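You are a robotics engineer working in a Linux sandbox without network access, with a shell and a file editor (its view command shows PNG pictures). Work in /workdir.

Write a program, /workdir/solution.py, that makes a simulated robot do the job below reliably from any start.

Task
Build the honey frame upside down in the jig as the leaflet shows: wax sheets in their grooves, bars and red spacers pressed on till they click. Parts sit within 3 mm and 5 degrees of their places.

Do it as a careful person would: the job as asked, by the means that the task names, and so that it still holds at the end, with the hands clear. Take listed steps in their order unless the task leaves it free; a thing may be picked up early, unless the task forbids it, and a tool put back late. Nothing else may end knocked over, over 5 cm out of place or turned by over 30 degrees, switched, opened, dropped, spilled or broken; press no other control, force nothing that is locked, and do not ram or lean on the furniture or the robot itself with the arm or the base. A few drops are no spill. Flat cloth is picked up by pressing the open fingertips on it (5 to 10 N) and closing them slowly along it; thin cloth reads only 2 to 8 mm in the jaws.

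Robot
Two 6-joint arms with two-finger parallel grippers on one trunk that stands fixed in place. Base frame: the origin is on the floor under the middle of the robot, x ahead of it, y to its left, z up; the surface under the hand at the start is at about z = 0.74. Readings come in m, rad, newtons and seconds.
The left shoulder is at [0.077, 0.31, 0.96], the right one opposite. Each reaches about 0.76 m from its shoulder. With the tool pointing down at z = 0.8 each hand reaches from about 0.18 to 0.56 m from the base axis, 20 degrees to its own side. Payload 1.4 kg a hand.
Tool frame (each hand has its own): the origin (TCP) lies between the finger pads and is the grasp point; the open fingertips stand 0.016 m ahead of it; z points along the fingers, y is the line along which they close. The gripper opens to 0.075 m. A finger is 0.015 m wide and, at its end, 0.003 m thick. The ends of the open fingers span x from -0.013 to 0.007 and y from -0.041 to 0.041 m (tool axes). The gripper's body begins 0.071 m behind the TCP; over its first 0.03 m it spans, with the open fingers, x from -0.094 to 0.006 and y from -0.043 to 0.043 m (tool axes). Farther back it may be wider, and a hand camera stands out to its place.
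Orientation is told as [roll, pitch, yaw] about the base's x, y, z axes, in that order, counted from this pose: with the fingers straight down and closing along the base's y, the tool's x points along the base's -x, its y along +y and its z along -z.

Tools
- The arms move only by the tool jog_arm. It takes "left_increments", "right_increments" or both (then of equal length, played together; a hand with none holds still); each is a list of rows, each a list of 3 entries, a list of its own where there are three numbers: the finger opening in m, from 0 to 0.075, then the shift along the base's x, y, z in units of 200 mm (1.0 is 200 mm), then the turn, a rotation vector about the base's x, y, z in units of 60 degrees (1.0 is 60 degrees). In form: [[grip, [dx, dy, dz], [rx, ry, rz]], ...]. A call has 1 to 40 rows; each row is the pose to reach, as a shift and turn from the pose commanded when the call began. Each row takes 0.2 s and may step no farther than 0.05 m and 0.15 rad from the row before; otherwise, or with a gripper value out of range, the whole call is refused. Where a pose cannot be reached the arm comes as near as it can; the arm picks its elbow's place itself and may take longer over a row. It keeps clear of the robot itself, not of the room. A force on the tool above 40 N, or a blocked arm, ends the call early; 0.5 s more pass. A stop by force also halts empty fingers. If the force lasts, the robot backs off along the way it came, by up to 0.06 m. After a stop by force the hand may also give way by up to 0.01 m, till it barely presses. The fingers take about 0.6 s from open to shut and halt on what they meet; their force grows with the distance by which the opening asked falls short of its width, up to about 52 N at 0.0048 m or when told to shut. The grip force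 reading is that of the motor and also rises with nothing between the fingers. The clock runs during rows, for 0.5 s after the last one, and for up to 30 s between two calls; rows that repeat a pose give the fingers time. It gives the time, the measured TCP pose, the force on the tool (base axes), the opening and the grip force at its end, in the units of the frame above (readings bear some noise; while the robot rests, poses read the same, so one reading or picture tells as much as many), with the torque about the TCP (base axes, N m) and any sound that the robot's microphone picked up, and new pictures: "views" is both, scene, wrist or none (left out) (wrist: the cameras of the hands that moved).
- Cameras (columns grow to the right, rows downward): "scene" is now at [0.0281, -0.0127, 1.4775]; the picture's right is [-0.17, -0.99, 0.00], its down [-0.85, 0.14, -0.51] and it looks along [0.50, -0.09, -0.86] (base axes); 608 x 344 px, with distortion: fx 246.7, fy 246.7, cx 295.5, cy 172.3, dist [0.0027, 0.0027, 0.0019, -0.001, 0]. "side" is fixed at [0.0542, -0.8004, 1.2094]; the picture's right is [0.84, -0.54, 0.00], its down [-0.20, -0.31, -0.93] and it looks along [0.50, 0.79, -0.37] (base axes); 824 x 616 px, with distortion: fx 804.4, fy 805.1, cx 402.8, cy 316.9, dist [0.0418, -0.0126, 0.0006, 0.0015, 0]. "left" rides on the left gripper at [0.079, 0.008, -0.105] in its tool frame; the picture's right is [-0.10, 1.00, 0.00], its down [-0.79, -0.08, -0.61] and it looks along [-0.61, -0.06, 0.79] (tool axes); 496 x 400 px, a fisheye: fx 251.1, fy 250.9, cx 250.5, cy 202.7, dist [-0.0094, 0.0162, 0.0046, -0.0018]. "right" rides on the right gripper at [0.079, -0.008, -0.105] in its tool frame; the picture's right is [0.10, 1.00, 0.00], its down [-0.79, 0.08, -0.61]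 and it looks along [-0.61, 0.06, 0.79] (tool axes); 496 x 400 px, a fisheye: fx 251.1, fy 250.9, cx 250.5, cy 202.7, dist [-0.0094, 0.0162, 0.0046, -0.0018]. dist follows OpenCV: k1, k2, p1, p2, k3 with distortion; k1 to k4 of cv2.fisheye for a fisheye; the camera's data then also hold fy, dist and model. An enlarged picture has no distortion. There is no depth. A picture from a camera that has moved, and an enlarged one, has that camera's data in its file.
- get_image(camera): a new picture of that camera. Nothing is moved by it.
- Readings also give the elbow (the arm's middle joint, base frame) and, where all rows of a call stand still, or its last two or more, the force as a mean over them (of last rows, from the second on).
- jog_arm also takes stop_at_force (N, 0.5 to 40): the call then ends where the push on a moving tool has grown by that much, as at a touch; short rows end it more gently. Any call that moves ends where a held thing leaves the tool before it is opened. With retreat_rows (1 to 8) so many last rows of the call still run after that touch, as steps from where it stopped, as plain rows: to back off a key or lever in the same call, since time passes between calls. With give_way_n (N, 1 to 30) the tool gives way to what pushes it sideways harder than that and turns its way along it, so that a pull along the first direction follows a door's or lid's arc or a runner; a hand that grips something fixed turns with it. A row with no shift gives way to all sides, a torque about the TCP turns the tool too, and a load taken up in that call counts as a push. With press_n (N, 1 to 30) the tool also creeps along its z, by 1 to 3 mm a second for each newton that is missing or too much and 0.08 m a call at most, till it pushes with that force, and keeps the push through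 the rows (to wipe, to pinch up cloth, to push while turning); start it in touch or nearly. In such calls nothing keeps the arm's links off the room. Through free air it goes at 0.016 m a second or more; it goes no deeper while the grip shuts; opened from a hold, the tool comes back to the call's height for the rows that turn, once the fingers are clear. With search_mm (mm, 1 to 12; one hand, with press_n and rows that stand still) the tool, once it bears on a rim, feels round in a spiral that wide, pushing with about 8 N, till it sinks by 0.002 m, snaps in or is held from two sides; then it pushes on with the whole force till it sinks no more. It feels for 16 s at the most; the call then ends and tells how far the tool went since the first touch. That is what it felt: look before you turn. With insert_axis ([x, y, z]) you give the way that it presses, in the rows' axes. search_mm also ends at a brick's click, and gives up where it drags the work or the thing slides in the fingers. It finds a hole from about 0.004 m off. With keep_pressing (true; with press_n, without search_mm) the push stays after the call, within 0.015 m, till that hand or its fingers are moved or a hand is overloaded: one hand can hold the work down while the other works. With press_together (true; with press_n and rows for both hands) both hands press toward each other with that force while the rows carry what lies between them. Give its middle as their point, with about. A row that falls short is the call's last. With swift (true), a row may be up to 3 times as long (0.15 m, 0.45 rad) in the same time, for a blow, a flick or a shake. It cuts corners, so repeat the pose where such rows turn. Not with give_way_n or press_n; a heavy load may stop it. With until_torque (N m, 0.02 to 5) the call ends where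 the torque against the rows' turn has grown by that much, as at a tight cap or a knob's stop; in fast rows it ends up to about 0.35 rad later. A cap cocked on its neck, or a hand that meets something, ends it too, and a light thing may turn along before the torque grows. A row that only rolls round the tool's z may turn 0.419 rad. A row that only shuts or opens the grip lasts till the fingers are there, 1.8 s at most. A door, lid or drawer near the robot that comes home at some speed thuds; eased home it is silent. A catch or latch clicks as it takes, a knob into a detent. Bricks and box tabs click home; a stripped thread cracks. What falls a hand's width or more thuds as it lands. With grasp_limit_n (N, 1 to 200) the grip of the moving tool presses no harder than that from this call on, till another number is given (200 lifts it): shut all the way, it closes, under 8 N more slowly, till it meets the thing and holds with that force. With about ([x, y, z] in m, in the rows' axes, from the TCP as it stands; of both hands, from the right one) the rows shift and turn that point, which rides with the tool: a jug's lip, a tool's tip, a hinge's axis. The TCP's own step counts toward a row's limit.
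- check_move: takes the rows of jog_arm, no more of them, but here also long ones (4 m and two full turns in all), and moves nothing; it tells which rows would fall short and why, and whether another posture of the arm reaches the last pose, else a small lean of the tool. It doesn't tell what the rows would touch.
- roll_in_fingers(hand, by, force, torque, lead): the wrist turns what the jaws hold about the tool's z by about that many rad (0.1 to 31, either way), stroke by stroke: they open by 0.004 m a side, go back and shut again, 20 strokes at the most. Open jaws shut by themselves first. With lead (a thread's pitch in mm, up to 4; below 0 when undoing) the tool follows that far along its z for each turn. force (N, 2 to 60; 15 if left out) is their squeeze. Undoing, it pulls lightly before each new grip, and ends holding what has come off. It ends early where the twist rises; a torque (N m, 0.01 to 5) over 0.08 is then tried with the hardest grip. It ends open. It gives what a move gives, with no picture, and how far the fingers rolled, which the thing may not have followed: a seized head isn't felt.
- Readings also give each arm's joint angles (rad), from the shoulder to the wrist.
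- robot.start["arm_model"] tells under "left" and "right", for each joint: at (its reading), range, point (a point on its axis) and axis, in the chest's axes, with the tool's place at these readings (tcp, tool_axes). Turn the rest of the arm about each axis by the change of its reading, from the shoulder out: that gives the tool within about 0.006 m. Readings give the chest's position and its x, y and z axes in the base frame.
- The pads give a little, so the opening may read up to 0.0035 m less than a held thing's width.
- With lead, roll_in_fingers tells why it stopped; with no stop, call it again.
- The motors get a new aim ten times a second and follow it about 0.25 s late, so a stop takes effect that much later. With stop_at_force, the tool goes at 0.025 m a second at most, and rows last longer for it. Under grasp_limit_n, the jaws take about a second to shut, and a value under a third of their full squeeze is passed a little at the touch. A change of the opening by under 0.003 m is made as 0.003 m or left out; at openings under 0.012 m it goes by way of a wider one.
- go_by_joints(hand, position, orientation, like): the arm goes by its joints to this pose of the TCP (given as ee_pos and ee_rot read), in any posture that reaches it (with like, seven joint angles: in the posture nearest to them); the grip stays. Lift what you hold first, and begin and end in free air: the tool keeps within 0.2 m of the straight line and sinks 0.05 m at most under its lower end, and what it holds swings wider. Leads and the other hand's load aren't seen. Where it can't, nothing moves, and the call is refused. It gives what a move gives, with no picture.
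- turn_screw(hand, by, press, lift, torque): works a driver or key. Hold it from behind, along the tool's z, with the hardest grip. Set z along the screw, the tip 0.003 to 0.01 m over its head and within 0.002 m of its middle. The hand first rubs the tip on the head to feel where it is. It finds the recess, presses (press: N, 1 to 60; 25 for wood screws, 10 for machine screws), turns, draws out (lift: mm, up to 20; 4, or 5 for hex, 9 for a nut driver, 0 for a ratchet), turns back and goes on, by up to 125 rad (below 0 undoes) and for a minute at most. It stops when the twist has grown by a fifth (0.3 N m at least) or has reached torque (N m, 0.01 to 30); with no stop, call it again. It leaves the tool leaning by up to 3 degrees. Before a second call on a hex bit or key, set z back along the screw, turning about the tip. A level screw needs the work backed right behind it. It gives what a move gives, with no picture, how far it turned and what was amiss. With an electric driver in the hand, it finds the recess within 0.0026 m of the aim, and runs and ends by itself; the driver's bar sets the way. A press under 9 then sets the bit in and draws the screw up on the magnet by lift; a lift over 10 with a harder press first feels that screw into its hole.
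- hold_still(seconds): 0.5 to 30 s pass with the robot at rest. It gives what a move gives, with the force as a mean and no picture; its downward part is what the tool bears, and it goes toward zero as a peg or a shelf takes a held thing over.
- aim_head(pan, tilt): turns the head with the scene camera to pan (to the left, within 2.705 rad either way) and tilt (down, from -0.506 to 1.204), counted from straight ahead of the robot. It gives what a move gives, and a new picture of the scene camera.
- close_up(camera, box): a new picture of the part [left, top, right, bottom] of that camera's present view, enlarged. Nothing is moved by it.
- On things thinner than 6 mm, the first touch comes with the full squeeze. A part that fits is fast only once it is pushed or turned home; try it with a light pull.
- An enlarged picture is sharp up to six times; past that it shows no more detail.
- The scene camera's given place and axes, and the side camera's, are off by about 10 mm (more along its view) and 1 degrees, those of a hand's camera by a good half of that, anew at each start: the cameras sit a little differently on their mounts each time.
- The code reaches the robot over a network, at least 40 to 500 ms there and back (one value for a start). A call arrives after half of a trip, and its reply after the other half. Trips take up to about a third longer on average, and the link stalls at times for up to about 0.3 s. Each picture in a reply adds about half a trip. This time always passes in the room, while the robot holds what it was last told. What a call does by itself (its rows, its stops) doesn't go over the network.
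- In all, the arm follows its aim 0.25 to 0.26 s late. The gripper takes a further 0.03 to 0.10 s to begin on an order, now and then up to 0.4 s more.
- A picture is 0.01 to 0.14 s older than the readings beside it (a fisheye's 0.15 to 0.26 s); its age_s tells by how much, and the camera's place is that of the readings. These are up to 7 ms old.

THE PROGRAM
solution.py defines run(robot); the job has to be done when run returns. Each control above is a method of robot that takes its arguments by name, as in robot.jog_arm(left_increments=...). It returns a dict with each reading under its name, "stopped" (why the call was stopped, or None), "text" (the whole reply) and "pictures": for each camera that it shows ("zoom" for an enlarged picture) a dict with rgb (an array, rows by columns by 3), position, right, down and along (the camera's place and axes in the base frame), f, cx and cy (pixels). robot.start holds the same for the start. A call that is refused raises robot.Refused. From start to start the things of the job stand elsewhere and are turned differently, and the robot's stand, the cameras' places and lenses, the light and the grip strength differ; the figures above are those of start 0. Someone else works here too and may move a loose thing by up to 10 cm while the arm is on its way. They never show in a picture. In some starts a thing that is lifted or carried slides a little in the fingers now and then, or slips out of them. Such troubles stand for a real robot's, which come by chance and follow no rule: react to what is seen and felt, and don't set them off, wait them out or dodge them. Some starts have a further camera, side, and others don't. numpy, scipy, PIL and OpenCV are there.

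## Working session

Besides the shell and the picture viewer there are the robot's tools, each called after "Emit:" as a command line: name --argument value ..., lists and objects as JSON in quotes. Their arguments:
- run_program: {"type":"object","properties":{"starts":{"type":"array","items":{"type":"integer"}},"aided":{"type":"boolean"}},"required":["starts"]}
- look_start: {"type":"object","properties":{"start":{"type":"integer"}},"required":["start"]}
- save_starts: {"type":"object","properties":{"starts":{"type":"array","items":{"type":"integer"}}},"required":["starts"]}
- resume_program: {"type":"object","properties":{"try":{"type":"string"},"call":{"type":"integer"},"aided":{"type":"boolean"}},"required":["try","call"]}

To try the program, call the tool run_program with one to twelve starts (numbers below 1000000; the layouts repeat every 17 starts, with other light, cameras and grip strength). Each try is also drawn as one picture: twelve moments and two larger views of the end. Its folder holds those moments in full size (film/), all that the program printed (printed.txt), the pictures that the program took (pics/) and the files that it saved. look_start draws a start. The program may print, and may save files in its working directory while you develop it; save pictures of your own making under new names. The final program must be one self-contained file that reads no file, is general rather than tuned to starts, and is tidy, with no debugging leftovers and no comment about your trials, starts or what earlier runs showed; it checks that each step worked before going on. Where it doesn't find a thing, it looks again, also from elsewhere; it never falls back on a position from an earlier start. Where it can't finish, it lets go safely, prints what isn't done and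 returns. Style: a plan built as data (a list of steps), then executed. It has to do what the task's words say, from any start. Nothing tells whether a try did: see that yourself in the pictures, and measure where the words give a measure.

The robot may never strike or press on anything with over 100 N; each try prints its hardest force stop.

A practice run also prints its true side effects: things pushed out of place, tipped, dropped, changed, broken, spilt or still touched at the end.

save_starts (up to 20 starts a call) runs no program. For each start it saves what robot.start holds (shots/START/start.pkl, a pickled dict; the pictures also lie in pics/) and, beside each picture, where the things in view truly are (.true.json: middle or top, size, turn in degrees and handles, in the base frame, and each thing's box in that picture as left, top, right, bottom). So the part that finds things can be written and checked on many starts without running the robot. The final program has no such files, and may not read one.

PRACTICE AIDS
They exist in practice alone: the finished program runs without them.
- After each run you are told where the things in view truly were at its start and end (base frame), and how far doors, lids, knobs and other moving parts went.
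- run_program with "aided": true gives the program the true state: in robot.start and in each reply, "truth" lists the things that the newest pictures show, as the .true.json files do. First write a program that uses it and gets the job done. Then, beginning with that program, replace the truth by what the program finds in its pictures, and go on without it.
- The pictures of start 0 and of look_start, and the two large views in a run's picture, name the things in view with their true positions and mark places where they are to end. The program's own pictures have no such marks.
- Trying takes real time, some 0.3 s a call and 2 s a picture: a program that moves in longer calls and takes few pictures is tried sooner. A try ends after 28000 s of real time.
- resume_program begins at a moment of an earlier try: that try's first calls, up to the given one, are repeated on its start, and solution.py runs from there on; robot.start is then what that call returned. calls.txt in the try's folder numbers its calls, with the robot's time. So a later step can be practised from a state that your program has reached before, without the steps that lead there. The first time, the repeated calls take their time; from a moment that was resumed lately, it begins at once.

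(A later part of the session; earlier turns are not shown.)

```bash
cd /workdir; cat src/e_room.py src/f_arm.py src/g_find.py
```

```text
# ---------------------------------------------------------------- keeping clear

def finger_points():
    """Points on the faces of the finger on the tool's +y side."""
    points = []
    for z in (16, 11, 5, -2, -11, -20, -29, -38, -47, -55, -62):
        back, front, inner, outer = (np.interp(-z, -FINGER_SECTIONS[:, 0], column) for column in FINGER_SECTIONS.T[1:])
        points += [(x, y, z) for x in np.linspace(back, front, int((front - back) / 10) + 2) for y in (inner, outer)]
    return np.array(points) * MM


FINGER_POINTS = finger_points()
HAND_BALLS = np.array([(x, y, -80, 17) for x in (-80, -62, -44, -26, -8) for y in (-32, -11, 11, 32)]
                      + [(-44, 0, z, 39) for z in (-115, -140, -165)]
                      + [(x, 0, -120, 10) for x in (0, 12, 24, 36, 48, 60)]
                      + [(88 + x, y, -117 + z, 11) for x, z in ((1.4, 9.8), (9.8, -1.4), (-1.4, -9.8), (-9.8, 1.4))
                         for y in (-16, 0, 16)]) * MM


def hand_balls(T, opening, grace=0.0):
    """The hand as rows of x, y, z and radius; grace lifts the fingers, which may be close to what is under them."""
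    finger = FINGER_POINTS + Y * opening / 2
    fingers = apply(T, np.vstack([finger, finger * (1, -1, 1)])) + Z * grace
    return np.vstack([np.c_[fingers, np.zeros(len(fingers))], np.c_[apply(T, HAND_BALLS[:, :3]), HAND_BALLS[:, 3]]])


def link_balls(side, q):
    """The links as balls; the first five are the shoulder and the upper arm."""
    _, shoulder, elbow, knuckle, wrist, _ = chain(side, q)[1]
    points = np.vstack([np.linspace(shoulder, elbow, 5), np.linspace(elbow, knuckle, 7)[1:], wrist])
    return np.c_[points, vec(60, 55, 55, 55, 65, 55, 50, 45, 45, 45, 45, 42) * MM]


def apart(a, b):
    return (cdist(a[:, :3], b[:, :3]) - a[:, 3:] - b[:, 3]).min()


class Room:
    """Boxes and balls to keep clear of, above the table."""

    def __init__(self, bodies, balls=None):
        boxes = [(body.T, low, high) for body in bodies for low, high in body.boxes]
        self.axes = np.array([T[:3, :3] for T, _, _ in boxes])
        self.middles = np.array([apply(T, (low + high) / 2) for T, low, high in boxes])
        self.halves = np.array([(high - low) / 2 for _, low, high in boxes])
        self.balls = balls

    def distances(self, points, which=slice(None)):
        out = np.abs((points[None] - self.middles[which, None]) @ self.axes[which]) - self.halves[which, None]
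        return np.sqrt((np.maximum(out, 0) ** 2).sum(2)) + np.minimum(out.max(2), 0)

    def clearance(self, balls, enough=0.04, floor=TABLE_Z):
        """The least distance of the balls from anything, up to enough."""
        points, radii = balls[:, :3], balls[:, 3]
        least = min(enough, (points[:, 2] - radii).min() - floor)
        middle = (points.min(0) + points.max(0)) / 2
        reach = (np.linalg.norm(points - middle, axis=1) + radii).max() + enough
        near = np.flatnonzero(self.distances(middle[None])[:, 0] < reach)
        if len(near):
            least = min(least, (self.distances(points, near) - radii).min())
        if self.balls is not None:
            near = self.balls[np.linalg.norm(self.balls[:, :3] - middle, axis=1) - self.balls[:, 3] < reach]
            if len(near):
                least = min(least, apart(balls, near))
        return least


# ---------------------------------------------------------------- cameras and arms

class Trouble(Exception):
    """Something did not go as planned."""


class Blocked(Trouble):
    """A move was ended early."""


class Sighted:
    """A camera whose true pose follows from errors that are learnt from its pictures."""

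    def __init__(self, robot, name, sizes):
        self.robot, self.name = robot, name
        self.errors, self.cover = np.zeros(len(sizes)), np.diag(sizes ** 2)
        self.whole = View(robot.start["pictures"][name])
        self.lens = np.eye(4)

    def mount(self, errors):
        raise NotImplementedError

    def carried(self):
        return []

    def eye(self):
        return self.mount(self.errors) @ self.lens

    def close_up(self, spot, span):
        """An enlarged picture of all within span of spot, or None if spot is out of view."""
        self.whole.T = self.eye()
        (uv,), (inside,) = self.whole.project(spot)
        if not inside:
            return None
        half = np.clip(span / np.linalg.norm(spot - self.whole.T[:3, 3]) * self.whole.f[0], 30, 170)
        uv = np.clip(uv, half, self.whole.size - half)
        return self.enlarged(np.r_[uv - half, uv + half])

    def enlarged(self, frame):
        reply = self.robot.close_up(camera=self.name, box=[round(float(v), 1) for v in frame])
        return View(reply["pictures"]["zoom"], self.eye())

    def slopes(self):
        T = self.mount(self.errors)
        return np.array([gap(T, self.mount(self.errors + e)) for e in np.eye(len(self.errors)) * 1e-5]).T * 1e5

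    def freedom(self, views, wider=1.0):
        B = self.slopes()
        self.cover[-6:, -6:] += np.diag(doubt(0.3, 0.04) ** 2) * wider ** 2
        return Freedom(views + self.carried(), self.mount(self.errors)[:3, 3], np.linalg.cholesky(B @ self.cover @ B.T))

    def learn(self, freedom):
        """Takes over the pose that a fit has found."""
        B, before = self.slopes(), freedom.basis @ freedom.basis.T
        gain = self.cover @ B.T @ np.linalg.inv(before)
        found = freedom.motion @ self.mount(self.errors)
        for _ in range(3):
            self.errors = self.errors + gain @ gap(self.mount(self.errors), found)
        self.cover = self.cover - 0.97 * gain @ (before - freedom.spread) @ gain.T


class Head(Sighted):
    def __init__(self, robot):
        super().__init__(robot, "scene", doubt(11, 1.1))

    def aim(self, pan, tilt):
        reply = self.robot.aim_head(pan=pan, tilt=tilt)
        self.whole = View(reply["pictures"]["scene"])
        return reply

    def mount(self, errors):
        return self.whole.told @ screw(errors, np.zeros(3))


ARM_ERRORS = np.r_[vec(1.2, 1.5, 1.5, 2.5, 2, 3.5) * DEG,     # of the joints' zeros
                   doubt((12, 12, 2), (0.2, 0.2, 1.2)),       # of the shoulder's place beside the jig
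                   doubt(1, 0.4),                             # of the gripper on the wrist
                   doubt(1.5, 0.25)]                          # of the present posture alone
STIFFNESS = vec(80, 80, 80, 11, 11, 11)
FRICTION = vec(3.5, 14, 6, 4, 6.5, 6) * 1e-3
TREMOR = vec(11, 26, 17, 16, 16, 16) * 1e-3
WIDE_OPEN = 0.075


class Arm(Sighted):
    """One arm. Joint angles are meant as the motors read them, poses as they truly are."""

    def __init__(self, robot, name, side):
        super().__init__(robot, name, ARM_ERRORS)
        self.side = side
        self.fingers = {k: Body("finger", FINGERS[k]) for k in BOTH}
        self.palm = Body("palm", PALM + LENS)
        self.links = [Body("link", [box((-r, r), (-r, r), (-r, 260 + r), "mask")]) for r in (60, 48)]
        self.held, self.grip, self.snaps = None, None, 0
        self.q = self.aim = joints_for(side, self.told(robot.start))
        self.lead, self.strain = np.zeros(6), np.zeros(6)
        self.lens = inverse(self.told(robot.start)) @ self.whole.told
        self.read(robot.start)
        self.opening = min(self.width, WIDE_OPEN)

    def told(self, reply):
        turned = Rotation.from_euler("xyz", reply[self.name + "_ee_rot"]).as_matrix()
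        return pose(reply[self.name + "_ee_pos"], turned @ DOWN)

    def read(self, reply):
        q = joints_for(self.side, self.told(reply))
        kept = np.r_[np.ones(18), np.full(6, np.exp(-np.linalg.norm(q - self.q) / 0.8))]
        self.errors = self.errors * kept
        self.cover = self.cover * np.outer(kept, kept) + np.diag((1 - kept ** 2) * ARM_ERRORS ** 2)
        self.q, self.width = q, reply[self.name + "_gripper_width"]
        self.force = vec(*reply.get(self.name + "_mean force", reply[self.name + "_wrist_force"]))
        self.arrange()

    def tool(self, q, errors=None):
        errors = self.errors if errors is None else errors
        shoulder, wrist = self.ends(errors)
        return shoulder @ chain(self.side, q + errors[:6])[0] @ wrist

    def ends(self, errors):
        return screw(errors[6:12], vec(0.06, 0.3 * self.side, 0.96)), screw(errors[12:18] + errors[18:], np.zeros(3))

    def joints(self, T):
        shoulder, wrist = self.ends(self.errors)
        return joints_for(self.side, inverse(shoulder) @ T @ inverse(wrist)) - self.errors[:6]

    def mount(self, errors):
        return self.tool(self.q, errors)

    def carried(self):
        return [*self.fingers.values(), self.palm] + [self.held] * (self.held is not None)

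    def learn(self, freedom):
        super().learn(freedom)
        if self.held:
            self.grip = inverse(self.tool(self.q)) @ self.held.T
        self.arrange()

    def arrange(self):
        """Puts the models of the hand, the links and what is held where the arm now is."""
        self.T = self.palm.T = self.tool(self.q)
        for k, finger in self.fingers.items():
            finger.T = self.T @ pose(Y * k * self.width / 2)
        _, points, axes = chain(self.side, self.q)
        for link, start, end in zip(self.links, points[1:], points[2:]):
            along = unit(end - start)
            link.T = pose(start, np.c_[np.cross(axes[1], along), axes[1], along])
        if self.held:
            self.held.T = self.T @ self.grip

    def clearance(self, room, q, opening=None, laden=False, enough=0.04, grace=0.0):
        """How far the arm stays from the room and from its own shoulder; if laden, with what it holds."""
        T, links = self.tool(q), link_balls(self.side, q + self.errors[:6])
        groups = [hand_balls(T, max(self.width, self.opening) if opening is None else opening, grace)]
        if laden and self.held:
            groups.append(self.held.balls(T @ self.grip))
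        return min(min(room.clearance(g, enough) for g in groups + [links[4:]]), min(apart(g, links[:5]) for g in groups))

    def bulk(self):
        """The arm and what it holds as a few large balls."""
        hand = np.c_[apply(self.T, [(-0.01, 0, -0.01), (-0.04, 0, -0.06), (-0.044, 0, -0.13), (0.03, 0, -0.12),
                                    (0.087, 0, -0.116)]), (0.05, 0.08, 0.05, 0.03, 0.035)]
        return np.vstack([hand, link_balls(self.side, self.q)] + ([self.held.balls(self.held.T)] if self.held else []))

    def miss(self, T):
        """How far the hand, or the foot of what it holds, is from where it would be at pose T."""
        points = apply(self.grip, self.held.feet) if self.held else np.zeros((1, 3))
        return np.linalg.norm((apply(self.T, points) - apply(T, points)) * (1, 1, 0.3), axis=1).max()

    def send(self, aims, **options):
        """Plays joint aims, one a row."""
        aims = list(np.clip(aims, *LIMITS.T))
        while aims:
            start, rows, last = chain(self.side, self.aim)[0], [], np.zeros(6)
            while aims and len(rows) < 40 and np.linalg.norm(last[3:]) < 2:
                step = gap(start, chain(self.side, aims[0])[0])
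                if np.linalg.norm((step - last)[:3]) > 0.048 or np.linalg.norm((step - last)[3:]) > 0.145:
                    aims.insert(0, (self.aim + aims[0]) / 2)
                    continue
                rows.append([float(self.opening), (step[:3] / 0.2).tolist(), (step[3:] / (60 * DEG)).tolist()])
                self.aim, last = aims.pop(0), step
            reply = self.robot.jog_arm(**{self.name + "_increments": rows}, **options)
            self.read(reply)
            self.snaps += sum(line.count("snap") + line.count("click") for line in reply["text"].splitlines()
                              if line.startswith("heard"))
            if reply["stopped"]:
                self.aim, self.strain = self.q, np.zeros(6)
                raise Blocked(f"the {self.name} arm was stopped: {reply['stopped']}")

    def set_opening(self, opening, **options):
        self.opening = opening
        self.send([self.aim] * 3, **options)

    def travel(self, postures, pace=1.0):
        """Goes through free air by way of the postures."""
        aims, start = [], self.aim
        for q in postures:
            end = q + self.lead
            size = np.abs(end - start) * (1.6, 1.6, 1.3, 1, 1, 1)
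            count = int(np.linalg.norm(size) / (0.1 * pace)) + 2
            aims += [start + (end - start) * (0.5 - 0.5 * np.cos(np.pi * k / count)) for k in range(1, count + 1)]
            start = end
        self.send(aims)

    def steady(self, T, tolerance=1.2 * MM, tries=3):
        """Comes to rest at a near pose; a fading tremor frees the joints from their friction."""
        q = self.joints(T)
        for _ in range(tries):
            self.send([q + self.lead + TREMOR * (-1) ** k * max(1 - k / 16, 0) for k in range(18)])
            self.lead = self.lead + 0.4 * np.clip(q - self.q, -0.015, 0.015)
            if self.miss(T) < tolerance:
                break

    def slide(self, T, speed=0.02, tremor=0.0, force=(0, 0, 0), point=None, linger=2):
        """Goes in a straight line and adds a force at point, which the soft joints make by aiming beyond it."""
        way = gap(self.T, T)
        count = int(max(np.linalg.norm(way[:3]), 0.15 * np.linalg.norm(way[3:])) / (0.2 * speed)) + 2
        path = self.joints(np.array([between(self.T, T, k / count) for k in range(count + 1)]))
        if slack(path[1:]).min() < -0.02:
            raise Trouble(f"the {self.name} arm cannot go straight there")
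        before, self.strain = self.strain, jacobian(self.side, path[-1] + self.errors[:6], point)[:3].T @ force / STIFFNESS
        linger += int(np.abs(self.strain - before).max() / 0.03)
        drag = FRICTION * np.tanh(np.diff(path, axis=0) * count / 0.008) * (1 - 0.5 * min(tremor, 1))
        aims = np.pad(path[1:] + self.lead + drag, ((0, linger), (0, 0)), mode="edge")
        left = np.arange(len(aims))[::-1, None]
        aims += self.strain + (before - self.strain) * np.maximum(left - 2, 0) / max(len(aims) - 2, 1)
        self.send(aims + tremor * TREMOR * (-1) ** left * np.minimum(left / 3, 1))


# ---------------------------------------------------------------- finding things on the table

CELL = 3 * MM
GRID = np.stack(np.meshgrid(np.arange(0.2, 0.9, CELL), np.arange(-0.66, 0.66, CELL), indexing="ij"), -1)


class Overhead:
    """What a view shows of the level plane at height z, leaving out what known bodies hide."""

    def __init__(self, view, z, bodies):
        points = np.dstack([GRID, np.full(GRID.shape[:2], z)]).reshape(-1, 3)
        uv, inside = view.project(points)
        rays = unit(points - view.T[:3, 3])
        bare = np.isin(cast(view.T[:3, 3], rays, bodies)[1], (MATERIALS.index("table"), UNKNOWN))
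        self.seen = (inside & bare).reshape(GRID.shape[:2])
        self.tints = tint(view.colours(uv.reshape(GRID.shape)))
        usual = self.seen & (GRID[..., 0] < 0.7) & (np.abs(GRID[..., 1]) < 0.5)
        if usual.any():
            self.tints -= np.median(self.tints[usual], axis=0)

    def likeness(self, material):
        off = (self.tints - LOOKS[material]) / (0.35, 0.12 + 0.2 * LOOKS[material][1], 0.13)
        return (np.exp(-0.5 * (off ** 2).sum(2)) * self.seen).astype(np.float32)

    def patches(self, material, width, length, yaws, count):
        """The likeliest places (x, y, yaw) of an oblong of that material, its length along y at yaw 0."""
        likeness = self.likeness(material)
        half = int((np.hypot(width, length) / 2 + 0.02) / CELL)
        a, b = np.mgrid[-half:half + 1, -half:half + 1] * CELL
        scores = []
        for yaw in yaws:
            out = np.maximum(np.abs(a * np.cos(yaw) + b * np.sin(yaw)) - width / 2,
                             np.abs(b * np.cos(yaw) - a * np.sin(yaw)) - length / 2)
            inner, rim = out < 0, (out > CELL) & (out < 4 * CELL)
            scores.append(cv2.filter2D(likeness, -1, (inner / inner.sum() - rim / rim.sum()).astype(np.float32),
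                                       borderType=cv2.BORDER_CONSTANT))
        best, yaw_at = np.max(scores, 0), np.asarray(yaws)[np.argmax(scores, 0)]
        found = []
        while len(found) < count and best.max() > 0.08:
            k = np.unravel_index(best.argmax(), best.shape)
            found.append((*GRID[k], yaw_at[k]))
            a, b = np.moveaxis(GRID - GRID[k], -1, 0)
            c, s = np.cos(yaw_at[k]), np.sin(yaw_at[k])
            best[(np.abs(a * c + b * s) < width) & (np.abs(b * c - a * s) < 0.6 * length + 0.01)] = 0
        return found

    def backdrop(self):
        """Slabs that lean back from the feet of whatever stands at the far side, such as the leaflet."""
        other = (self.seen & (self.likeness("table") < 0.25) & (GRID[..., 0] > 0.62)).astype(np.uint8)
        solid = cv2.morphologyEx(other, cv2.MORPH_OPEN, np.ones((17, 17), np.uint8))
        slabs = []
        for k in range(0, solid.shape[1] - 10, 10):
            rows = np.flatnonzero(solid[:, k:k + 10].any(1))
            if len(rows):
                slabs.append(Body("backdrop", [box((0, 100), (0, 30), (-50, 290), "unknown")],
                                  pose((*GRID[rows[0], k], TABLE_Z), turn(Y * 15 * DEG))))
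        return slabs
```

```bash
cd /workdir; cat src/h_cell.py src/i_hold.py
```

```text
# ---------------------------------------------------------------- the workplace as the robot knows it

TRUNK = Body("trunk", [box((-200, 60), (-190, 190), (0, 900), "unknown")], pose(Z * TABLE_Z))
WALL = [box((-400, 600), (625, 700), (0, 900), "unknown")]
UNSEEN = Body("unseen", [box((220, 900), (-700, 700), (0, 160), "unknown")], pose(Z * TABLE_Z))


def aimed(spot, azimuths, tilts, rolls, distance):
    """Tool poses that point at spot from that distance, leaning from straight down (all angles in degrees)."""
    turns = Rotation.from_euler("ZYZ", [(a, -t, r - a) for a in azimuths for t in tilts for r in rolls], degrees=True)
    poses = np.tile(pose(spot), (len(turns), 1, 1))
    poses[:, :3, :3] = turns.as_matrix() @ DOWN
    return poses @ pose(-Z * distance)


class Cell:
    """Knows where things are, looks at them, and moves the arms between them."""

    def __init__(self, robot):
        self.robot = robot
        self.head = Head(robot)
        self.arms = [Arm(robot, "left", 1), Arm(robot, "right", -1)]
        self.bench, self.backdrop, self.parts = None, [UNSEEN], []
        self.rng = np.random.default_rng(0)

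    def other(self, arm):
        return self.arms[arm is self.arms[0]]

    def bodies(self):
        hands = [body for arm in self.arms for body in (*arm.fingers.values(), arm.palm, *arm.links)]
        return [self.bench] * (self.bench is not None) + self.parts + hands

    def room(self, arm, without=(), alone=False):
        """All that the arm has to keep clear of; if alone, the other arm is taken to give way."""
        parts = [part for part in self.parts if part is not arm.held and part not in without]
        return Room([TRUNK] + [self.bench] * (self.bench is not None) + self.backdrop + parts,
                    None if alone else self.other(arm).bulk() + (0, 0, 0, 0.02))

    # ------------------------------------------------------------ moving

    def passable(self, arm, room, a, b, ends):
        """Whether the way from posture a to b keeps clear; near the route's ends it may be as tight as they are."""
        length, done = np.abs(b - a) @ vec(0.55, 0.55, 0.45, 0.3, 0.25, 0.22) + 1e-9, 0.0
        while done < length:
            q = a + (b - a) * done / length
            p = arm.tool(q)[:3, 3]
            need = min([0.022] + [least - 3 * MM + 0.12 * np.linalg.norm(p - end) for end, least in ends])
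            free = arm.clearance(room, q, laden=True, enough=0.08)
            if free < need:
                return False
            done += max(2 * (free - need), 0.015)
        return True

    def route(self, arm, goal):
        """Postures by way of which the arm gets to the goal clear of everything."""
        room = self.room(arm)
        nodes = [arm.q, goal]
        ends = [(arm.tool(q)[:3, 3], arm.clearance(room, q, laden=True)) for q in nodes]
        for q in nodes[:2]:
            T = arm.tool(q)
            nodes += [arm.joints(shifted(T, shift)) for far in (0.04, 0.08, 0.14, 0.2)
                      for shift in (Z * far, -T[:3, 2] * far, (Z - X) * far * 0.7)]
        for part in self.rng.random(50):
            q = nodes[0] + (goal - nodes[0]) * part + self.rng.normal(size=6) * 0.25
            nodes.append(q - self.rng.random() * vec(0, 0.7, 0.3, 0, 0, 0))
        nodes = np.array(nodes[:2] + [q for q in nodes[2:] if slack(q) > 0.03
                                      and arm.clearance(room, q, laden=True) > min(0.022, *(e[1] for e in ends))])
        costs, proven = cdist(nodes, nodes, w=(3, 3, 2, 1, 1, 0.5)) + 0.15, set()
        for _ in range(250):
            before = dijkstra(costs, indices=1, return_predecessors=True)[1]
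            way = [0]
            while before[way[-1]] >= 0:
                way.append(before[way[-1]])
            if way[-1] != 1:
                break
            for i, j in zip(way, way[1:]):
                if (i, j) not in proven and not self.passable(arm, room, nodes[i], nodes[j], ends):
                    costs[i, j] = costs[j, i] = 0
                    break
                proven.add((i, j))
            else:
                return nodes[way[1:]]
        return None

    def go(self, arm, T):
        """Takes the tool to pose T; the other arm makes way if need be."""
        goal, other = arm.joints(T), self.other(arm)
        if slack(goal) < 0:
            raise Trouble(f"the {arm.name} arm cannot reach there")
        hindered = arm.clearance(self.room(arm), goal, laden=True) < arm.clearance(self.room(arm, alone=True), goal, laden=True)
        way = None if hindered else self.route(arm, goal)
        if way is None and not self.parked(other):
            self.park(other)
            return self.go(arm, T)
        way = self.route(arm, goal) if way is None else way
        if way is None:
            raise Trouble(f"no clear way for the {arm.name} arm")
        arm.travel(way, 0.7 if arm.held else 1.0)

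    @staticmethod
    def rest(arm):
        return joints_for(arm.side, pose((0.24, 0.42 * arm.side, 1.0), turn(Z * 0.6 * arm.side) @ DOWN))

    def parked(self, arm):
        return np.abs(arm.q - self.rest(arm)).max() < 0.1

    def park(self, arm):
        if not self.parked(arm):
            way = self.route(arm, self.rest(arm))
            if way is None:
                raise Trouble(f"no clear way back for the {arm.name} arm")
            arm.travel(way)

    # ------------------------------------------------------------ looking

    def look(self, shots, doubts):
        """Fits the cameras and the doubted parts to the shots (camera, view); gives the matches."""
        shots = [(camera, view) for camera, view in shots if view]
        views, bodies = [view for _, view in shots], self.bodies()
        marks = [self.bench] + [part for part in self.parts if part.seated and part not in doubts]
        cameras = {camera: camera.freedom([view for taker, view in shots if taker is camera])
                   for camera in dict.fromkeys([camera for camera, _ in shots] + [arm for arm in self.arms if arm.held])}
        parts = {part: Freedom([part], part.middle(), basis) for part, basis in doubts.items()}
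        adrift = []
        for camera, freedom in cameras.items():
            own = [view for taker, view in shots if taker is camera]
            if sum(len(group.uv) for group in edge_groups(own, marks, bodies, 7.0)) > 25:
                fit(own, marks, bodies, [freedom])
            else:
                adrift.append(freedom)
        for part, freedom in parts.items():
            fit(views, [part], bodies, [freedom] + adrift)
        groups = fit(views, marks + list(parts), bodies, [*cameras.values(), *parts.values()], wide=False)
        for camera, freedom in cameras.items():
            camera.learn(freedom)
        for part, freedom in parts.items():
            part.spread = freedom.spread
        return groups

    def sees(self, eye, points, ignoring=()):
        """The share of the points that nothing hides from eye."""
        offsets = np.atleast_2d(points) - eye
        far = cast(eye, unit(offsets), [body for body in self.bodies() if body not in ignoring])[0]
        return np.mean(far > np.linalg.norm(offsets, axis=1) - 6 * MM)

    def vantage(self, arm, points, distance, facing=None):
        """A tool pose from which the arm's camera sees the points well, or None; it looks along facing if it can."""
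        poses = np.vstack([aimed(np.mean(points, 0), range(-120, 121, 20), (25, 45, 60, 75), range(-120, 121, 30), far)
                           for far in (distance, distance + 0.06)])
        qs = arm.joints(poses)
        sights = unit(np.mean(points, 0) - (poses @ arm.lens)[:, :3, 3])
        costs = 0.05 * np.linalg.norm(qs - arm.q, axis=1) + np.arange(len(qs)) // (len(qs) // 2) * 0.15
        costs += 0 if facing is None else 1 - np.abs(sights @ facing)
        room, own, best = self.room(arm), [*arm.carried(), *arm.links], (np.inf, None)
        for k in sorted(np.flatnonzero(slack(qs) > 0.08), key=lambda k: costs[k])[:400]:
            if costs[k] >= best[0]:
                break
            if arm.clearance(room, qs[k]) > 0.03:
                hidden = 1 - self.sees((poses[k] @ arm.lens)[:3, 3], points, own)
                best = min(best, (costs[k] + 1.5 * hidden, poses[k]), key=lambda option: option[0])
        return best[1]

    # ------------------------------------------------------------ getting to know the place

    def find_lens(self, arm):
        """Works out how the hand's camera sits from how it sees the fingers."""
        shots, groups = [], []
        for opening in (WIDE_OPEN, 0.02):
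            arm.set_opening(opening)
            hand = [Body(body.name, body.pieces, body.T) for body in arm.carried()]
            shots.append((arm.enlarged((110, 120, 390, 400)), hand))
        freedom = Freedom([view for view, _ in shots], arm.eye()[:3, 3], turned(arm.T, doubt((6, 4, 7), 0.5)))
        for reach, widths in ((70, (4, 3)), (10, (2.5, 1.5)), (7, (1.2, 0.9, 0.8))):
            groups = [group for view, hand in shots for group in edge_groups([view], hand[:2], hand)]
            for group in groups:
                group.measure(reach)
            if reach > 10:
                search(groups, [freedom], reach)
            settle(groups, [freedom], widths)
        arm.lens = inverse(arm.T) @ freedom.motion @ arm.eye()
        return groups

    def table_view(self):
        """The head's picture of the whole work area."""
        self.head.whole.T = self.head.eye()
        uv = self.head.whole.project([(x, y, TABLE_Z) for x, y in ((0.26, -0.5), (0.26, 0.5), (0.85, -0.5), (0.85, 0.5))])[0]
        return self.head.enlarged(np.clip(np.r_[uv.min(0) - 8, uv.max(0) + 8], 0, np.tile(self.head.whole.size, 2)))

    def find_bench(self, view):
        """Finds the jig; the racks stand beside it with their parts."""
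        for x, y, yaw in Overhead(view, TABLE_Z + 0.015, self.bodies()).patches("jig", 0.07, 0.464, np.arange(-45, 45, 3) * DEG, 3):
            bench = Body("bench", BENCH, pose((x, y, TABLE_Z), turn(Z * yaw)), compact=False)
            parts = [Part(kind, bench.T @ T) for kind, T in RACKED]
            view.T = self.head.eye()
            stand = Freedom([bench, *parts], bench.T[:3, 3], doubt((8, 8, 0), (0, 0, 2)))
            camera = self.head.freedom([view])
            groups = fit([view], [bench, *parts], [bench, *parts] + self.bodies(), [stand, camera])
            if agreement(groups, [bench])[0] > 0.4:
                self.head.learn(camera)
                self.bench, self.parts = bench, parts
                return groups
        raise Trouble("the jig is not to be seen")

    def find(self, kind, view):
        """The loose part of that kind that best explains something new in the head's view, or None."""
        bodies, (low, high) = self.bodies(), Part(kind, np.eye(4)).bounds
        width, length, height = high - low
        overhead, best = Overhead(view, TABLE_Z + 0.6 * height, bodies), (0.4, None)
        yaws = np.arange(-90, 90, 2 if length > 0.1 else 10) * DEG
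        for x, y, yaw in overhead.patches(kind.pieces[0].material, width + 0.2 * height, length, yaws, 3):
            if best[0] > 0.6 or x > 0.78 or abs(y - self.bench.T[1, 3]) > 0.6:
                continue
            near = self.head.close_up(vec(x, y, TABLE_Z), 0.3 * length + 0.03)
            for rise in (0, 0.01)[:1 + (kind is BOTTOM)]:
                spot = vec(x, y, TABLE_Z)
                part = Part(kind, pose(spot + (view.T[:3, 3] - spot) * rise / (view.T[2, 3] - TABLE_Z), turn(Z * yaw)))
                freedom = Freedom([part], part.middle(), kind.loose(5))
                share, count = agreement(fit([near], [part], bodies + [part], [freedom]))
                part.spread = freedom.spread
                if count > 6:
                    best = max(best, (share, part), key=lambda option: option[0])
        return best[1]

    def survey(self):
        for arm in self.arms:
            self.go(arm, pose((0.29, 0.39 * arm.side, 0.98), turn(Z * 0.3 * arm.side) @ turn(Y * 0.15) @ DOWN))
            self.find_lens(arm)
            self.park(arm)
        self.head.aim(0.0, 0.92)
        view = self.table_view()
        self.find_bench(view)
        for kind in (TOP, BOTTOM, RED, RED):
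            part = self.find(kind, view)
            self.parts += [part] * (part is not None)
        self.backdrop = Overhead(view, TABLE_Z, self.bodies()).backdrop() + [Body("wall", WALL, self.bench.T)]
        for arm in self.arms:
            for y, facing in ((0.05, None), (0.2, unit(vec(1, arm.side, -1)))):
                spot = apply(self.bench.T, (0.04, y * arm.side, 0.02))
                self.go(arm, self.vantage(arm, [spot], 0.2, facing))
                bars = {part: part.kind.loose(2) for part in self.parts if part.kind in (TOP, BOTTOM)}
                self.look([(arm, arm.close_up(spot, 0.2))], bars)
            self.park(arm)


# ---------------------------------------------------------------- choosing how to hold a part

@dataclass(eq=False)
class Berth:
    """A pose in which a part lies or is to lie, and how high it has to be lifted to be free there."""
    T: np.ndarray
    entry: float
    final: bool = False


@dataclass(eq=False)
class Hold:
    arm: Arm
    tool: np.ndarray     # the tool's pose in the part's frame
    width: float
    cost: float


PAD = 0.01    # how far ahead of the tool's origin a part is gripped


def holds_on(part, T, skewed=True):
    """Tool poses in the frame of a part that lies at T, with the width between the pads and a price for each."""
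    up, poses, widths, prices = T[2, :3], [], [], []
    skews = [0] + both_ways(7, 13, 18, 22, 26) * (skewed and part.kind in (TOP, BOTTOM))
    angles = np.array(list(itertools.product(skews, range(-95, 96, 5)))) * DEG
    leans = Rotation.from_euler("XY", angles).as_matrix()
    for (point, axis, width), sign in itertools.product(part.kind.holds, BOTH):
        if abs(axis @ up) > 0.5:
            continue
        point, close = vec(*point) * MM, sign * axis
        down = unit(close * (close @ up) - up)
        tools = np.tile(pose(point), (len(leans), 1, 1))
        tools[:, :3, :3] = np.c_[np.cross(close, down), close, down] @ leans
        tools = tools @ pose(-Z * PAD)
        tips = np.array([(x, y * (width / 2 + 2), 16, 1000) for x in (-4.1, 7) for y in BOTH]) * MM
        lowest = ((T @ tools)[:, 2] @ tips.T).min(1)
        tools[:, :3, 3] += np.maximum(TABLE_Z + 1.5 * MM - lowest, 0)[:, None] * up
        poses.append(tools)
        widths.append(np.full(len(leans), width * MM))
        prices.append(1.5 * np.abs(angles[:, 0]) + 0.1 * angles[:, 1] ** 2)
    return np.vstack(poses), np.concatenate(widths), np.concatenate(prices)


def tightness(arm, T, rise):
    """The price of tool poses for being near the joints' ends, there and that much higher."""
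    least = np.minimum(slack(arm.joints(T)), slack(arm.joints(shifted(T, Z * (rise + 0.008)))))
    return np.where(least < 0.03, np.inf, 12 * np.maximum(0.2 - least, 0) ** 2 + 4 * np.maximum(0.08 - least, 0))


def crowding(arm, room, T, opening):
    """The price of a tool pose for being near things."""
    free = arm.clearance(room, arm.joints(T), opening, enough=0.02, grace=8 * MM)
    return np.inf if free < 4 * MM else 60 * max(0.009 - free, 0)


def leverage(arm, T, point):
    """The price of the lever that an upright force at point has on the soft wrist joints."""
    return 1.5 * np.linalg.norm(jacobian(arm.side, arm.joints(T), point)[2, 3:])


def letting_go(arm, room, part, tool, width, berth):
    """The price of the best way to bring a part so held into a berth, and the pose in which it is then let go."""
    best = np.inf, None
    for twin in TWINS:
        end = berth.T @ twin
        price = tightness(arm, end @ tool, berth.entry)
        price += leverage(arm, end @ tool, end[:3, 3]) * bool(berth.final and part.kind.presses)
        for short in np.arange(0, 0.071 if part.kind is WAX else 0.001, 0.01):
            if price + 8 * short < best[0]:
                cost = price + 8 * short + crowding(arm, room, shifted(end @ tool, Z * short), width + 0.012)
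                best = min(best, (cost, shifted(end, Z * short)), key=lambda option: option[0])
    return best


def cheapest(cell, part, T, holds, bounds, sequel, limit=np.inf):
    """The hold on a part at T that costs least with what follows; bounds(arm) gives costs that cannot be beaten."""
    tools, widths, prices = holds
    itself, best = Room([Body("part", part.pieces)]), None
    for arm in cell.arms:
        room, (first, least) = cell.room(arm, without=[part], alone=True), bounds(arm)
        for k in np.argsort(prices + first + least)[:800]:
            if prices[k] + first[k] + least[k] >= limit:
                break
            if itself.clearance(np.c_[apply(tools[k], HAND_BALLS[:, :3]), HAND_BALLS[:, 3]], floor=-np.inf) < 0.012:
                continue
            cost = prices[k] + first[k] + crowding(arm, room, T @ tools[k], widths[k] + 0.022)
            cost += sequel(arm, room, tools[k], widths[k]) if cost + least[k] < limit else np.inf
            if cost < limit:
                best, limit = Hold(arm, tools[k], widths[k], cost), cost
    return best


def hold_to_carry(cell, part, source, berth, limit=np.inf):
    """The best hold by which one arm takes the part from one berth to the other, or None."""
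    tools, _, _ = holds = holds_on(part, source.T)
    lopsided = 2 * np.linalg.norm(np.cross((tools @ (0, 0, PAD, 1))[:, :3] - part.centre, source.T[2, :3]), axis=1)
    return cheapest(cell, part, source.T, holds,
                    lambda arm: (lopsided + tightness(arm, source.T @ tools, source.entry),
                                 np.min([tightness(arm, berth.T @ twin @ tools, berth.entry) for twin in TWINS], axis=0)),
                    lambda arm, room, tool, width: letting_go(arm, room, part, tool, width, berth)[0], limit)


def hold_to_press(cell, part, point):
    """The best hold by which to push a point of the part down, or None."""
    tools, _, _ = holds = holds_on(part, part.T, skewed=False)
    aside = 12 * np.linalg.norm(((tools @ (0, 0, PAD, 1))[:, :3] - point)[:, :2], axis=1)
    return cheapest(cell, part, part.T, holds,
                    lambda arm: (aside + tightness(arm, part.T @ tools, 0.02), np.zeros(len(tools))),
                    lambda arm, room, tool, width: leverage(arm, part.T @ tool, apply(part.T, point)))
```

```bash
cd /workdir; cat src/j_work.py solution.py dev/lib.py dev/hooks.py tools/show.py
```

```text
# ---------------------------------------------------------------- handling parts

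class Moved(Trouble):
    """A part is not where it was thought to be."""


class Hands(Cell):
    """Takes parts up, sets them down and presses them home."""

    def watch(self, part, cameras, basis):
        """Looks at a part and fits its pose; gives the share of its edges that were found."""
        span = max(0.07, 1.3 * part.radius)
        groups = self.look([(camera, camera.close_up(part.middle(), span)) for camera in cameras], {part: basis})
        share, count = agreement(groups, [part])
        return share * (count > 6)

    def observers(self, arm, points, facing):
        """Brings the other hand's camera to bear on the points; gives all the cameras that are of use."""
        other = self.other(arm)
        T = self.vantage(other, points, 0.13, facing)
        way = None if T is None else self.route(other, other.joints(T))
        if way is None:
            return [arm, self.head]
        other.travel(way)
        return [other, arm, self.head]

    def way_out(self, arm, part, T):
        """The best straight shift that takes the open hand from pose T clear of the part."""
        itself, room, best = Room([part]), self.room(arm, without=[part], alone=True), (-np.inf, None)
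        for way in (Z, unit(Z - T[:3, 2]), -T[:3, 2], unit(Z - 0.4 * T[:3, 2]), unit(Z + 0.3 * T[:3, 2])):
            far = 0.025
            while far < 0.12 and itself.clearance(hand_balls(shifted(T, way * far), 0.0)) < 0.012:
                far += 0.005
            qs = arm.joints(np.array([shifted(T, way * d) for d in np.linspace(0.005, far, 6)]))
            free = np.array([arm.clearance(room, q, arm.opening, enough=0.015, grace=8 * MM) for q in qs])
            merit = free.min() + free.mean() - 0.1 * far + 0.3 * min(slack(qs).min() - 0.05, 0)
            best = max(best, (merit, way * far), key=lambda option: option[0])
        return best[1]

    def grasp(self, part, hold):
        arm = hold.arm
        arm.opening = hold.width + 0.022
        back = self.way_out(arm, part, part.T @ hold.tool)
        self.go(arm, shifted(part.T @ hold.tool, back))
        for mm in (3, 1):
            if self.watch(part, [arm, self.head], part.kind.loose(mm)) < 0.25:
                raise Moved(f"the {part.name} is not where it was")
            arm.steady(shifted(part.T @ hold.tool, back), 2 * MM, 2)
        arm.slide(part.T @ hold.tool, 0.03)
        arm.steady(part.T @ hold.tool, 1.2 * MM, 2)
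        arm.set_opening(0.0, grasp_limit_n=40)
        if not hold.width - 0.004 < arm.width < hold.width + 0.005:
            raise Trouble(f"the {part.name} is not between the fingers")
        arm.held, arm.grip = part, inverse(arm.T) @ part.T

    def let_go(self, arm):
        part, arm.held = arm.held, None
        arm.set_opening(arm.width + 0.014)
        arm.slide(shifted(arm.T, self.way_out(arm, part, arm.T)), 0.03)

    def bring(self, arm, T, speed=0.008, point=(0, 0, 0), **options):
        """Slides the held part to pose T."""
        arm.slide(T @ inverse(arm.grip), speed, point=apply(T, point), **options)

    def lift(self, arm, entry):
        part = arm.held
        self.bring(arm, shifted(part.T, Z * (entry + 0.014)), 0.02)
        self.watch(part, [arm, self.head], turned(arm.T, doubt((2, 1.5, 2), 3)))

    def line_up(self, arm, target, cameras, tolerance):
        """Brings the held part to the target pose by sight."""
        for wide in (1.0, 0.3, 0.3, 0.3):
            self.watch(arm.held, cameras, turned(arm.T, doubt((2, 0.7, 2), (1, 2, 1)) * wide))
            if arm.miss(target @ inverse(arm.grip)) < tolerance:
                break
            arm.steady(target @ inverse(arm.grip), tolerance)

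    def sink(self, arm, end, entry):
        """Feels the held part down towards the pose end; gives how far above that it stops."""
        height = arm.held.T[2, 3] - end[2, 3]
        while height > 1.0 * MM:
            step = min(0.025 if 0.022 < height < entry - 0.022 else 0.006, height)
            self.bring(arm, shifted(end, Z * (height - step)), 0.008 + step / 2, tremor=0.7, force=-1.2 * Z, linger=4)
            height, before = arm.held.T[2, 3] - end[2, 3], height
            if before - height < 0.3 * step:
                break
        return height

    def put(self, arm, berth):
        """Brings the held part into a berth and keeps hold of it."""
        part = arm.held
        end = letting_go(arm, self.room(arm, alone=True), part, inverse(arm.grip), arm.width, berth)[1]
        if end is None:
            raise Trouble(f"the {part.name} cannot be put down as it is held")
        entry = berth.entry - (end - berth.T)[2, 3]
        hover = leaning = shifted(end, Z * (entry + 0.005))
        if part.kind is SIDE:
            wall = self.bench.T[:3, 1] * (1 if apply(inverse(self.bench.T), end[:3, 3])[1] < -0.05 else -1)
            leaning = screw(np.r_[0, 0, 0, np.cross(Z, wall) * 4 * DEG], hover[:3, 3] + wall * 4.5 * MM) @ hover
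            hover = shifted(leaning, -wall * 3 * MM)
        self.go(arm, shifted(hover, Z * 0.012) @ inverse(arm.grip))
        points = apply(shifted(end, Z * entry), part.feet)
        cameras = self.observers(arm, points, (end @ inverse(arm.grip))[:3, 1])
        for _ in range(4):
            self.line_up(arm, hover, cameras, part.kind.play * MM if berth.final else 2.5 * MM)
            if part.kind is SIDE:
                self.bring(arm, shifted(hover, -Z * 0.007), tremor=0.5)
                self.bring(arm, shifted(leaning, -Z * 0.009), tremor=0.7, force=0.7 * wall - Z, linger=6)
            if self.sink(arm, end, entry) < 4 * MM:
                return cameras
            self.bring(arm, hover, 0.02)
        raise Trouble(f"the {part.name} does not go in")

    def press(self, arm, point):
        """Pushes the held part down at point, harder and harder; tells whether it clicked."""
        T, before = arm.held.T, arm.snaps
        with contextlib.suppress(Blocked):
            for newtons in (7, 13, 17, 21, 25, 29):
                self.bring(arm, T, point=point, force=-Z * newtons, tremor=0.4, linger=3)
                if arm.snaps > before:
                    break
        self.bring(arm, T, point=point, tremor=0.7, linger=6)
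        return arm.snaps > before
exec(open('/workdir/dev/lib.py').read()); exec(open('/workdir/dev/hooks.py').read())
def run(robot):
    c=Hands(Tap(robot)); c.survey()
    for kind,seat in [(TOP,(0,0,20)),(SIDE,(0,-173.75,20)),(SIDE,(0,0,20)),(SIDE,(0,173.75,20)),(WAX,(0,86.9,32)),(WAX,(0,-86.9,32)),(BOTTOM,(0,0,150)),(RED,(0,189.3,20))]:
        ps=[p for p in c.parts if p.kind is kind and not p.seated]; p=min(ps,key=lambda p:p.T[0,3]+p.T[1,3])
        B=Berth(c.bench.T@place(*seat),kind.entry*MM,True); src=Berth(p.T,.025 if kind in(SIDE,WAX) else .01)
        h=hold_to_carry(c,p,src,B); note('#####',kind.name,seat,desc(h,p)); arm=h.arm
        c.grasp(p,h); c.lift(arm,src.entry); cams=c.put(arm,B)
        if kind.presses: c.press(arm,apply(inverse(arm.grip),Z*PAD)*(1,1,0))
        c.let_go(arm); c.watch(p,cams,doubt(1.5,1)); p.seated=True
        if kind is BOTTOM:
            for pt in kind.presses:
                pt=vec(*pt)*MM; h=hold_to_press(c,p,pt); note('### press',pt,desc(h,p)); c.grasp(p,h); c.press(h.arm,apply(h.tool,Z*PAD)*(1,1,0)); c.let_go(h.arm)
import sys,pickle,time,glob,json
for _f in sorted(glob.glob('/workdir/src/[a-y]_*.py')): exec(compile(open(_f).read(),_f,'exec'))
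np.set_printoptions(precision=2,suppress=True,linewidth=170)
def draw(v,groups,scale=2,gain=1.2):
    im=cv2.resize(np.clip(v.rgb*gain,0,255).astype(np.uint8),None,fx=scale,fy=scale,interpolation=cv2.INTER_CUBIC)
    for g in groups:
        if g.view is not v: continue
        uv=v.project(apply(g.body.T,g.local))[0]; m=g.matches(1.2).max(1)/g.worth if hasattr(g,'quality') else np.zeros(len(uv))
        for u,k in zip(uv,m):
            cv2.circle(im,tuple(np.rint(((u+0.5)*scale-0.5)*16).astype(int)),18,(0,60,255) if k>0.4 else (255,0,60),-1,cv2.LINE_AA,4)
    return im
def tile(ims,n,out):
    h=max(i.shape[0] for i in ims); w=max(i.shape[1] for i in ims); W=np.zeros((h*((len(ims)+n-1)//n),w*n,3),np.uint8)
    for k,i in enumerate(ims): W[(k//n)*h:(k//n)*h+i.shape[0],(k%n)*w:(k%n)*w+i.shape[1]]=i
    cv2.imwrite(out,W[...,::-1])
def read_pose(r,h): return pose(r[h+'_ee_pos'],Rotation.from_euler('xyz',r[h+'_ee_rot']).as_matrix()@DOWN)
def true_things(s):
    seen={}
    for f in glob.glob(f'/workdir/shots/{s%17}/pics/*.true.json'):
        for th in json.load(open(f))['things']: seen[(th['name'],tuple(th['centre']))]=th
    return [seen[k] for k in sorted(seen)]
def true_world(s):
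    th=true_things(s); y0=min(t['centre'][1] for t in th if t['name']=='side bar')-0.285
    B=[Body('bench',BENCH,pose((.465,y0,.74)))]
    for t in th:
        sh={'frame spacer':SPACER,'grooved top bar':TOP_BAR,'side bar':SIDE_BAR,'thin bottom bar':BOTTOM_BAR,'wax foundation sheet':SHEET}.get(t['name'])
        if sh: B.append(Body(t['name'],sh,pose((*t['centre'][:2],t['foot_top_z'][0]),turn(Z*(t['yaw']+90)*DEG))))
    return B
# development-only instrumentation, exec'd after lib.py inside a try
import os
LOG=open('log.txt','w',buffering=1); COUNT=[0]; CLOCK=[0]
def note(*a): print(f'{CLOCK[0]:6.1f}',*a,file=LOG)
SC=np.array([1e3]*3+[180/np.pi]*3)
def snap(name,groups,views=None):
    views=views or list(dict.fromkeys(g.view for g in groups))
    if views:
        COUNT[0]+=1; ims=[draw(v,groups,1,1.15) for v in views]
        W=np.zeros((max(i.shape[0] for i in ims),sum(i.shape[1] for i in ims),3),np.uint8); x=0
        for i in ims: W[:i.shape[0],x:x+i.shape[1]]=i; x+=i.shape[1]
        cv2.imwrite(f'v{COUNT[0]:03d}.jpg',W[...,::-1],[1,88])
    return f'v{COUNT[0]:03d}'
def wrap(cls,name,after=None,before=None):
    f=getattr(cls,name)
    def g(self,*a,**k):
        b=before(self,*a,**k) if before else None
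        r=f(self,*a,**k)
        if after: after(self,r,b,*a,**k)
        return r
    setattr(cls,name,g)
def inb(cell,T):
    g=gap(np.eye(4),inverse(cell.bench.T)@T)*SC; return np.array2string(g,precision=1,suppress_small=True)
def ag(groups,b): s,n=agreement(groups,b); return f'{s:.2f}/{n:.0f}'
def look_b(c,shots,doubts,**k): return ([cam.eye() for cam,v in shots],{p:p.T.copy() for p in doubts},time.process_time())
def look_a(c,groups,b,shots,doubts,**k):
    t=time.process_time()-b[2]
    n=snap('look',groups,[v for cam,v in shots if v])
    s=' '.join(f"{cam.name[0]}:{ag([g for g in groups if g.view is v],None)} d{np.linalg.norm(gap(e,cam.eye())[:3])*1e3:.1f}" for (cam,v),e in zip(shots,b[0]) if v)
    note(n,s,*[f"| {p.name} {ag(groups,[p])} {inb(c,p.T)} mv{np.linalg.norm(gap(T,p.T)[:3])*1e3:.1f} sd{np.array2string(np.sqrt(np.diag(p.spread))[:3]*1e3,precision=1)}" for p,T in b[1].items()],f't{t:.1f}')
wrap(Cell,'look',look_a,look_b)
wrap(Cell,'find_lens',lambda c,g,b,arm: note(snap('',g),'lens',arm.name,ag(g,None),gap(b,arm.lens)*SC),lambda c,arm:arm.lens.copy())
wrap(Cell,'find_bench',lambda c,g,b,v: note(snap('',g),'bench',ag(g,[c.bench]),gap(np.eye(4),c.bench.T)*SC))
wrap(Cell,'find',lambda c,p,b,kind,*a,**k: note('find',kind.name,p and inb(c,p.T)))
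def route_a(c,w,b,arm,goal,**k):
    t=time.process_time()-b
    if w is None or len(w)>2 or t>1.5: note('route',arm.name,None if w is None else len(w),f't{t:.1f}')
wrap(Cell,'route',route_a,lambda *a,**k:time.process_time())
LAST=[None]
def read_a(arm,r,b,reply):
    CLOCK[0]=reply['clock']; LAST[0]=reply
    for line in reply['text'].split('\n'):
        if not line.startswith(('left_','right_','clock','chest','head pan','left joints','right joints','truth','picture','stops so far')) and line.strip(): note('   >>',line[:260])
wrap(Arm,'read',read_a)
def dump(cell,name):
    import copy
    st=dict(bench=cell.bench.T,parts=[(p.kind.name,p.T,p.seated) for p in cell.parts],backdrop=[(b.name,b.T) for b in cell.backdrop],
      head=(cell.head.errors,cell.head.cover,cell.head.whole),
      arms=[dict(errors=a.errors,cover=a.cover,lens=a.lens,q=a.q,aim=a.aim,lead=a.lead,opening=a.opening,width=a.width,grip=a.grip,whole=a.whole,held=cell.parts.index(a.held) if a.held else None) for a in cell.arms])
    st['head']=st['head'][:2]+(st['head'][2].__dict__,)
    for a in st['arms']: a['whole']=a['whole'].__dict__
    pickle.dump(st,open(name+'.pkl','wb'))
def g6(A,B): return np.array2string(gap(A,B)*SC,precision=1,suppress_small=True)
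def st(arm): return f"w{arm.width*1e3:.1f} F{np.array2string(arm.force,precision=1)}"
wrap(Arm,'steady',lambda a,r,b,T,*k,**kw: note('  steady',a.name[0],g6(T,a.T),f'miss{a.miss(T)*1e3:.1f}',st(a)))
wrap(Arm,'slide',lambda a,r,b,T,*k,**kw: note('  slide',a.name[0],g6(T,a.T),f'miss{a.miss(T)*1e3:.1f}',st(a)))
wrap(Arm,'set_opening',lambda a,r,b,o,**kw: note('  jaws',a.name[0],f'{o*1e3:.0f}',st(a),LAST[0][a.name+'_grip_force']))
def truth(cell,part):
    """true pose of the thing nearest to part, in the bench frame (aided runs)"""
    th=[t for t in (TRUTH[0] or []) if KINDS.get(t['name']) is part.kind]
    if not th: return 'unseen'
    y0=round((cell.bench.T[1,3]+0.03)/0.05)*0.05-0.03; c=apply(inverse(cell.bench.T),part.middle())
    t=min(th,key=lambda t:np.linalg.norm(np.array(t['centre'])-(0.465,y0,.74)-c))
    return f"TRUE {np.array2string((np.array(t['centre'])-(0.465,y0,.74))*1e3,precision=1)} yaw {t['yaw']} tilt {t['tilt']} est {np.array2string(c*1e3,precision=1)}"
KINDS={'frame spacer':RED,'grooved top bar':TOP,'side bar':SIDE,'thin bottom bar':BOTTOM,'wax foundation sheet':WAX}
TRUTH=[None]
class Tap:
    def __init__(s,r): s._r=r; s.start=r.start; s.Refused=r.Refused
    def __getattr__(s,n):
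        f=getattr(s._r,n)
        def g(**k):
            r=f(**k)
            if r.get('truth'): TRUTH[0]=r['truth']['things'] if isinstance(r['truth'],dict) else r['truth']
            return r
        return g
def desc(h,p):
    if not h: return 'NONE'
    T=p.T@h.tool; return f"{h.arm.name[0]}{h.cost:.2f}@{(apply(h.tool,Z*.01)*1e3).round().astype(int).tolist()} w{h.width*1e3:.0f} t{np.degrees(np.arccos(-T[2,2])):.0f} k{np.degrees(np.arcsin(abs(T[2,1]))):.0f}".replace(', ',',')
_look=Cell.look
def _rec(c,shots,doubts,**k):
    g=_look(c,shots,doubts,**k)
    if SAVE[0]:
        B=c.bodies()
        pickle.dump(dict(views=[(cam.name,{k_:v_ for k_,v_ in v.__dict__.items() if k_!='smooth'}) for cam,v in shots if v],
          parts=[(p.kind.name,p.T,p.seated,p in doubts) for p in c.parts],bench=c.bench.T,
          hands=[[b.T for b in (*a.fingers.values(),a.palm,*a.links)] for a in c.arms]),open(f'v{COUNT[0]:03d}.pkl','wb'))
    return g
Cell.look=_rec; SAVE=[True]

wrap(Hands,'bring',lambda c,r,b,arm,T,*a,**k: note('    part',inb(c,arm.held.T),k.get('force',''),st(arm),*(['lag',lag(arm)] if np.linalg.norm(k.get('force',0))>5 else [])))
for _n in ('grasp','lift','put','press','let_go'):
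    wrap(Hands,_n,(lambda n:lambda c,r,b,*a,**k: note('==',n,'done',r if n=='press' else '',truth(c,b) if b else ''))(_n),lambda c,x,*a,**k: x if isinstance(x,Part) else x.held)

def lag(a):
    g=gap(chain(a.side,a.q)[0],chain(a.side,a.aim)[0]); return f'{np.linalg.norm(g[:3]):.3f} {np.linalg.norm(g[3:]):.2f} {np.abs(a.aim-a.q).max():.2f}'
# usage: show.py run ncols scale ids...
import sys,cv2,numpy as np,glob
d=glob.glob('/workdir/runs/'+sys.argv[1]+'*')[0] if '_' not in sys.argv[1] else '/workdir/runs/'+sys.argv[1]
import os
if os.path.exists("/tmp/o.png"): os.remove("/tmp/o.png")
ims=[cv2.imread(f'{d}/v{int(k):03d}.jpg') for k in sys.argv[4:]]; s=float(sys.argv[3]); n=int(sys.argv[2])
ims=[cv2.resize(i,None,fx=s,fy=s,interpolation=cv2.INTER_AREA) for i in ims]
for i,k in zip(ims,sys.argv[4:]): cv2.putText(i,k,(3,14),0,.5,(0,255,255),1)
rows=[]
for r in range(0,len(ims),n):
    h=max(i.shape[0] for i in ims[r:r+n]); rows.append(np.hstack([np.pad(i,((0,h-i.shape[0]),(0,0),(0,0))) for i in ims[r:r+n]]))
w=max(r.shape[1] for r in rows); cv2.imwrite('/tmp/o.png',np.vstack([np.pad(r,((0,0),(0,w-r.shape[1]),(0,0))) for r in rows]))
```

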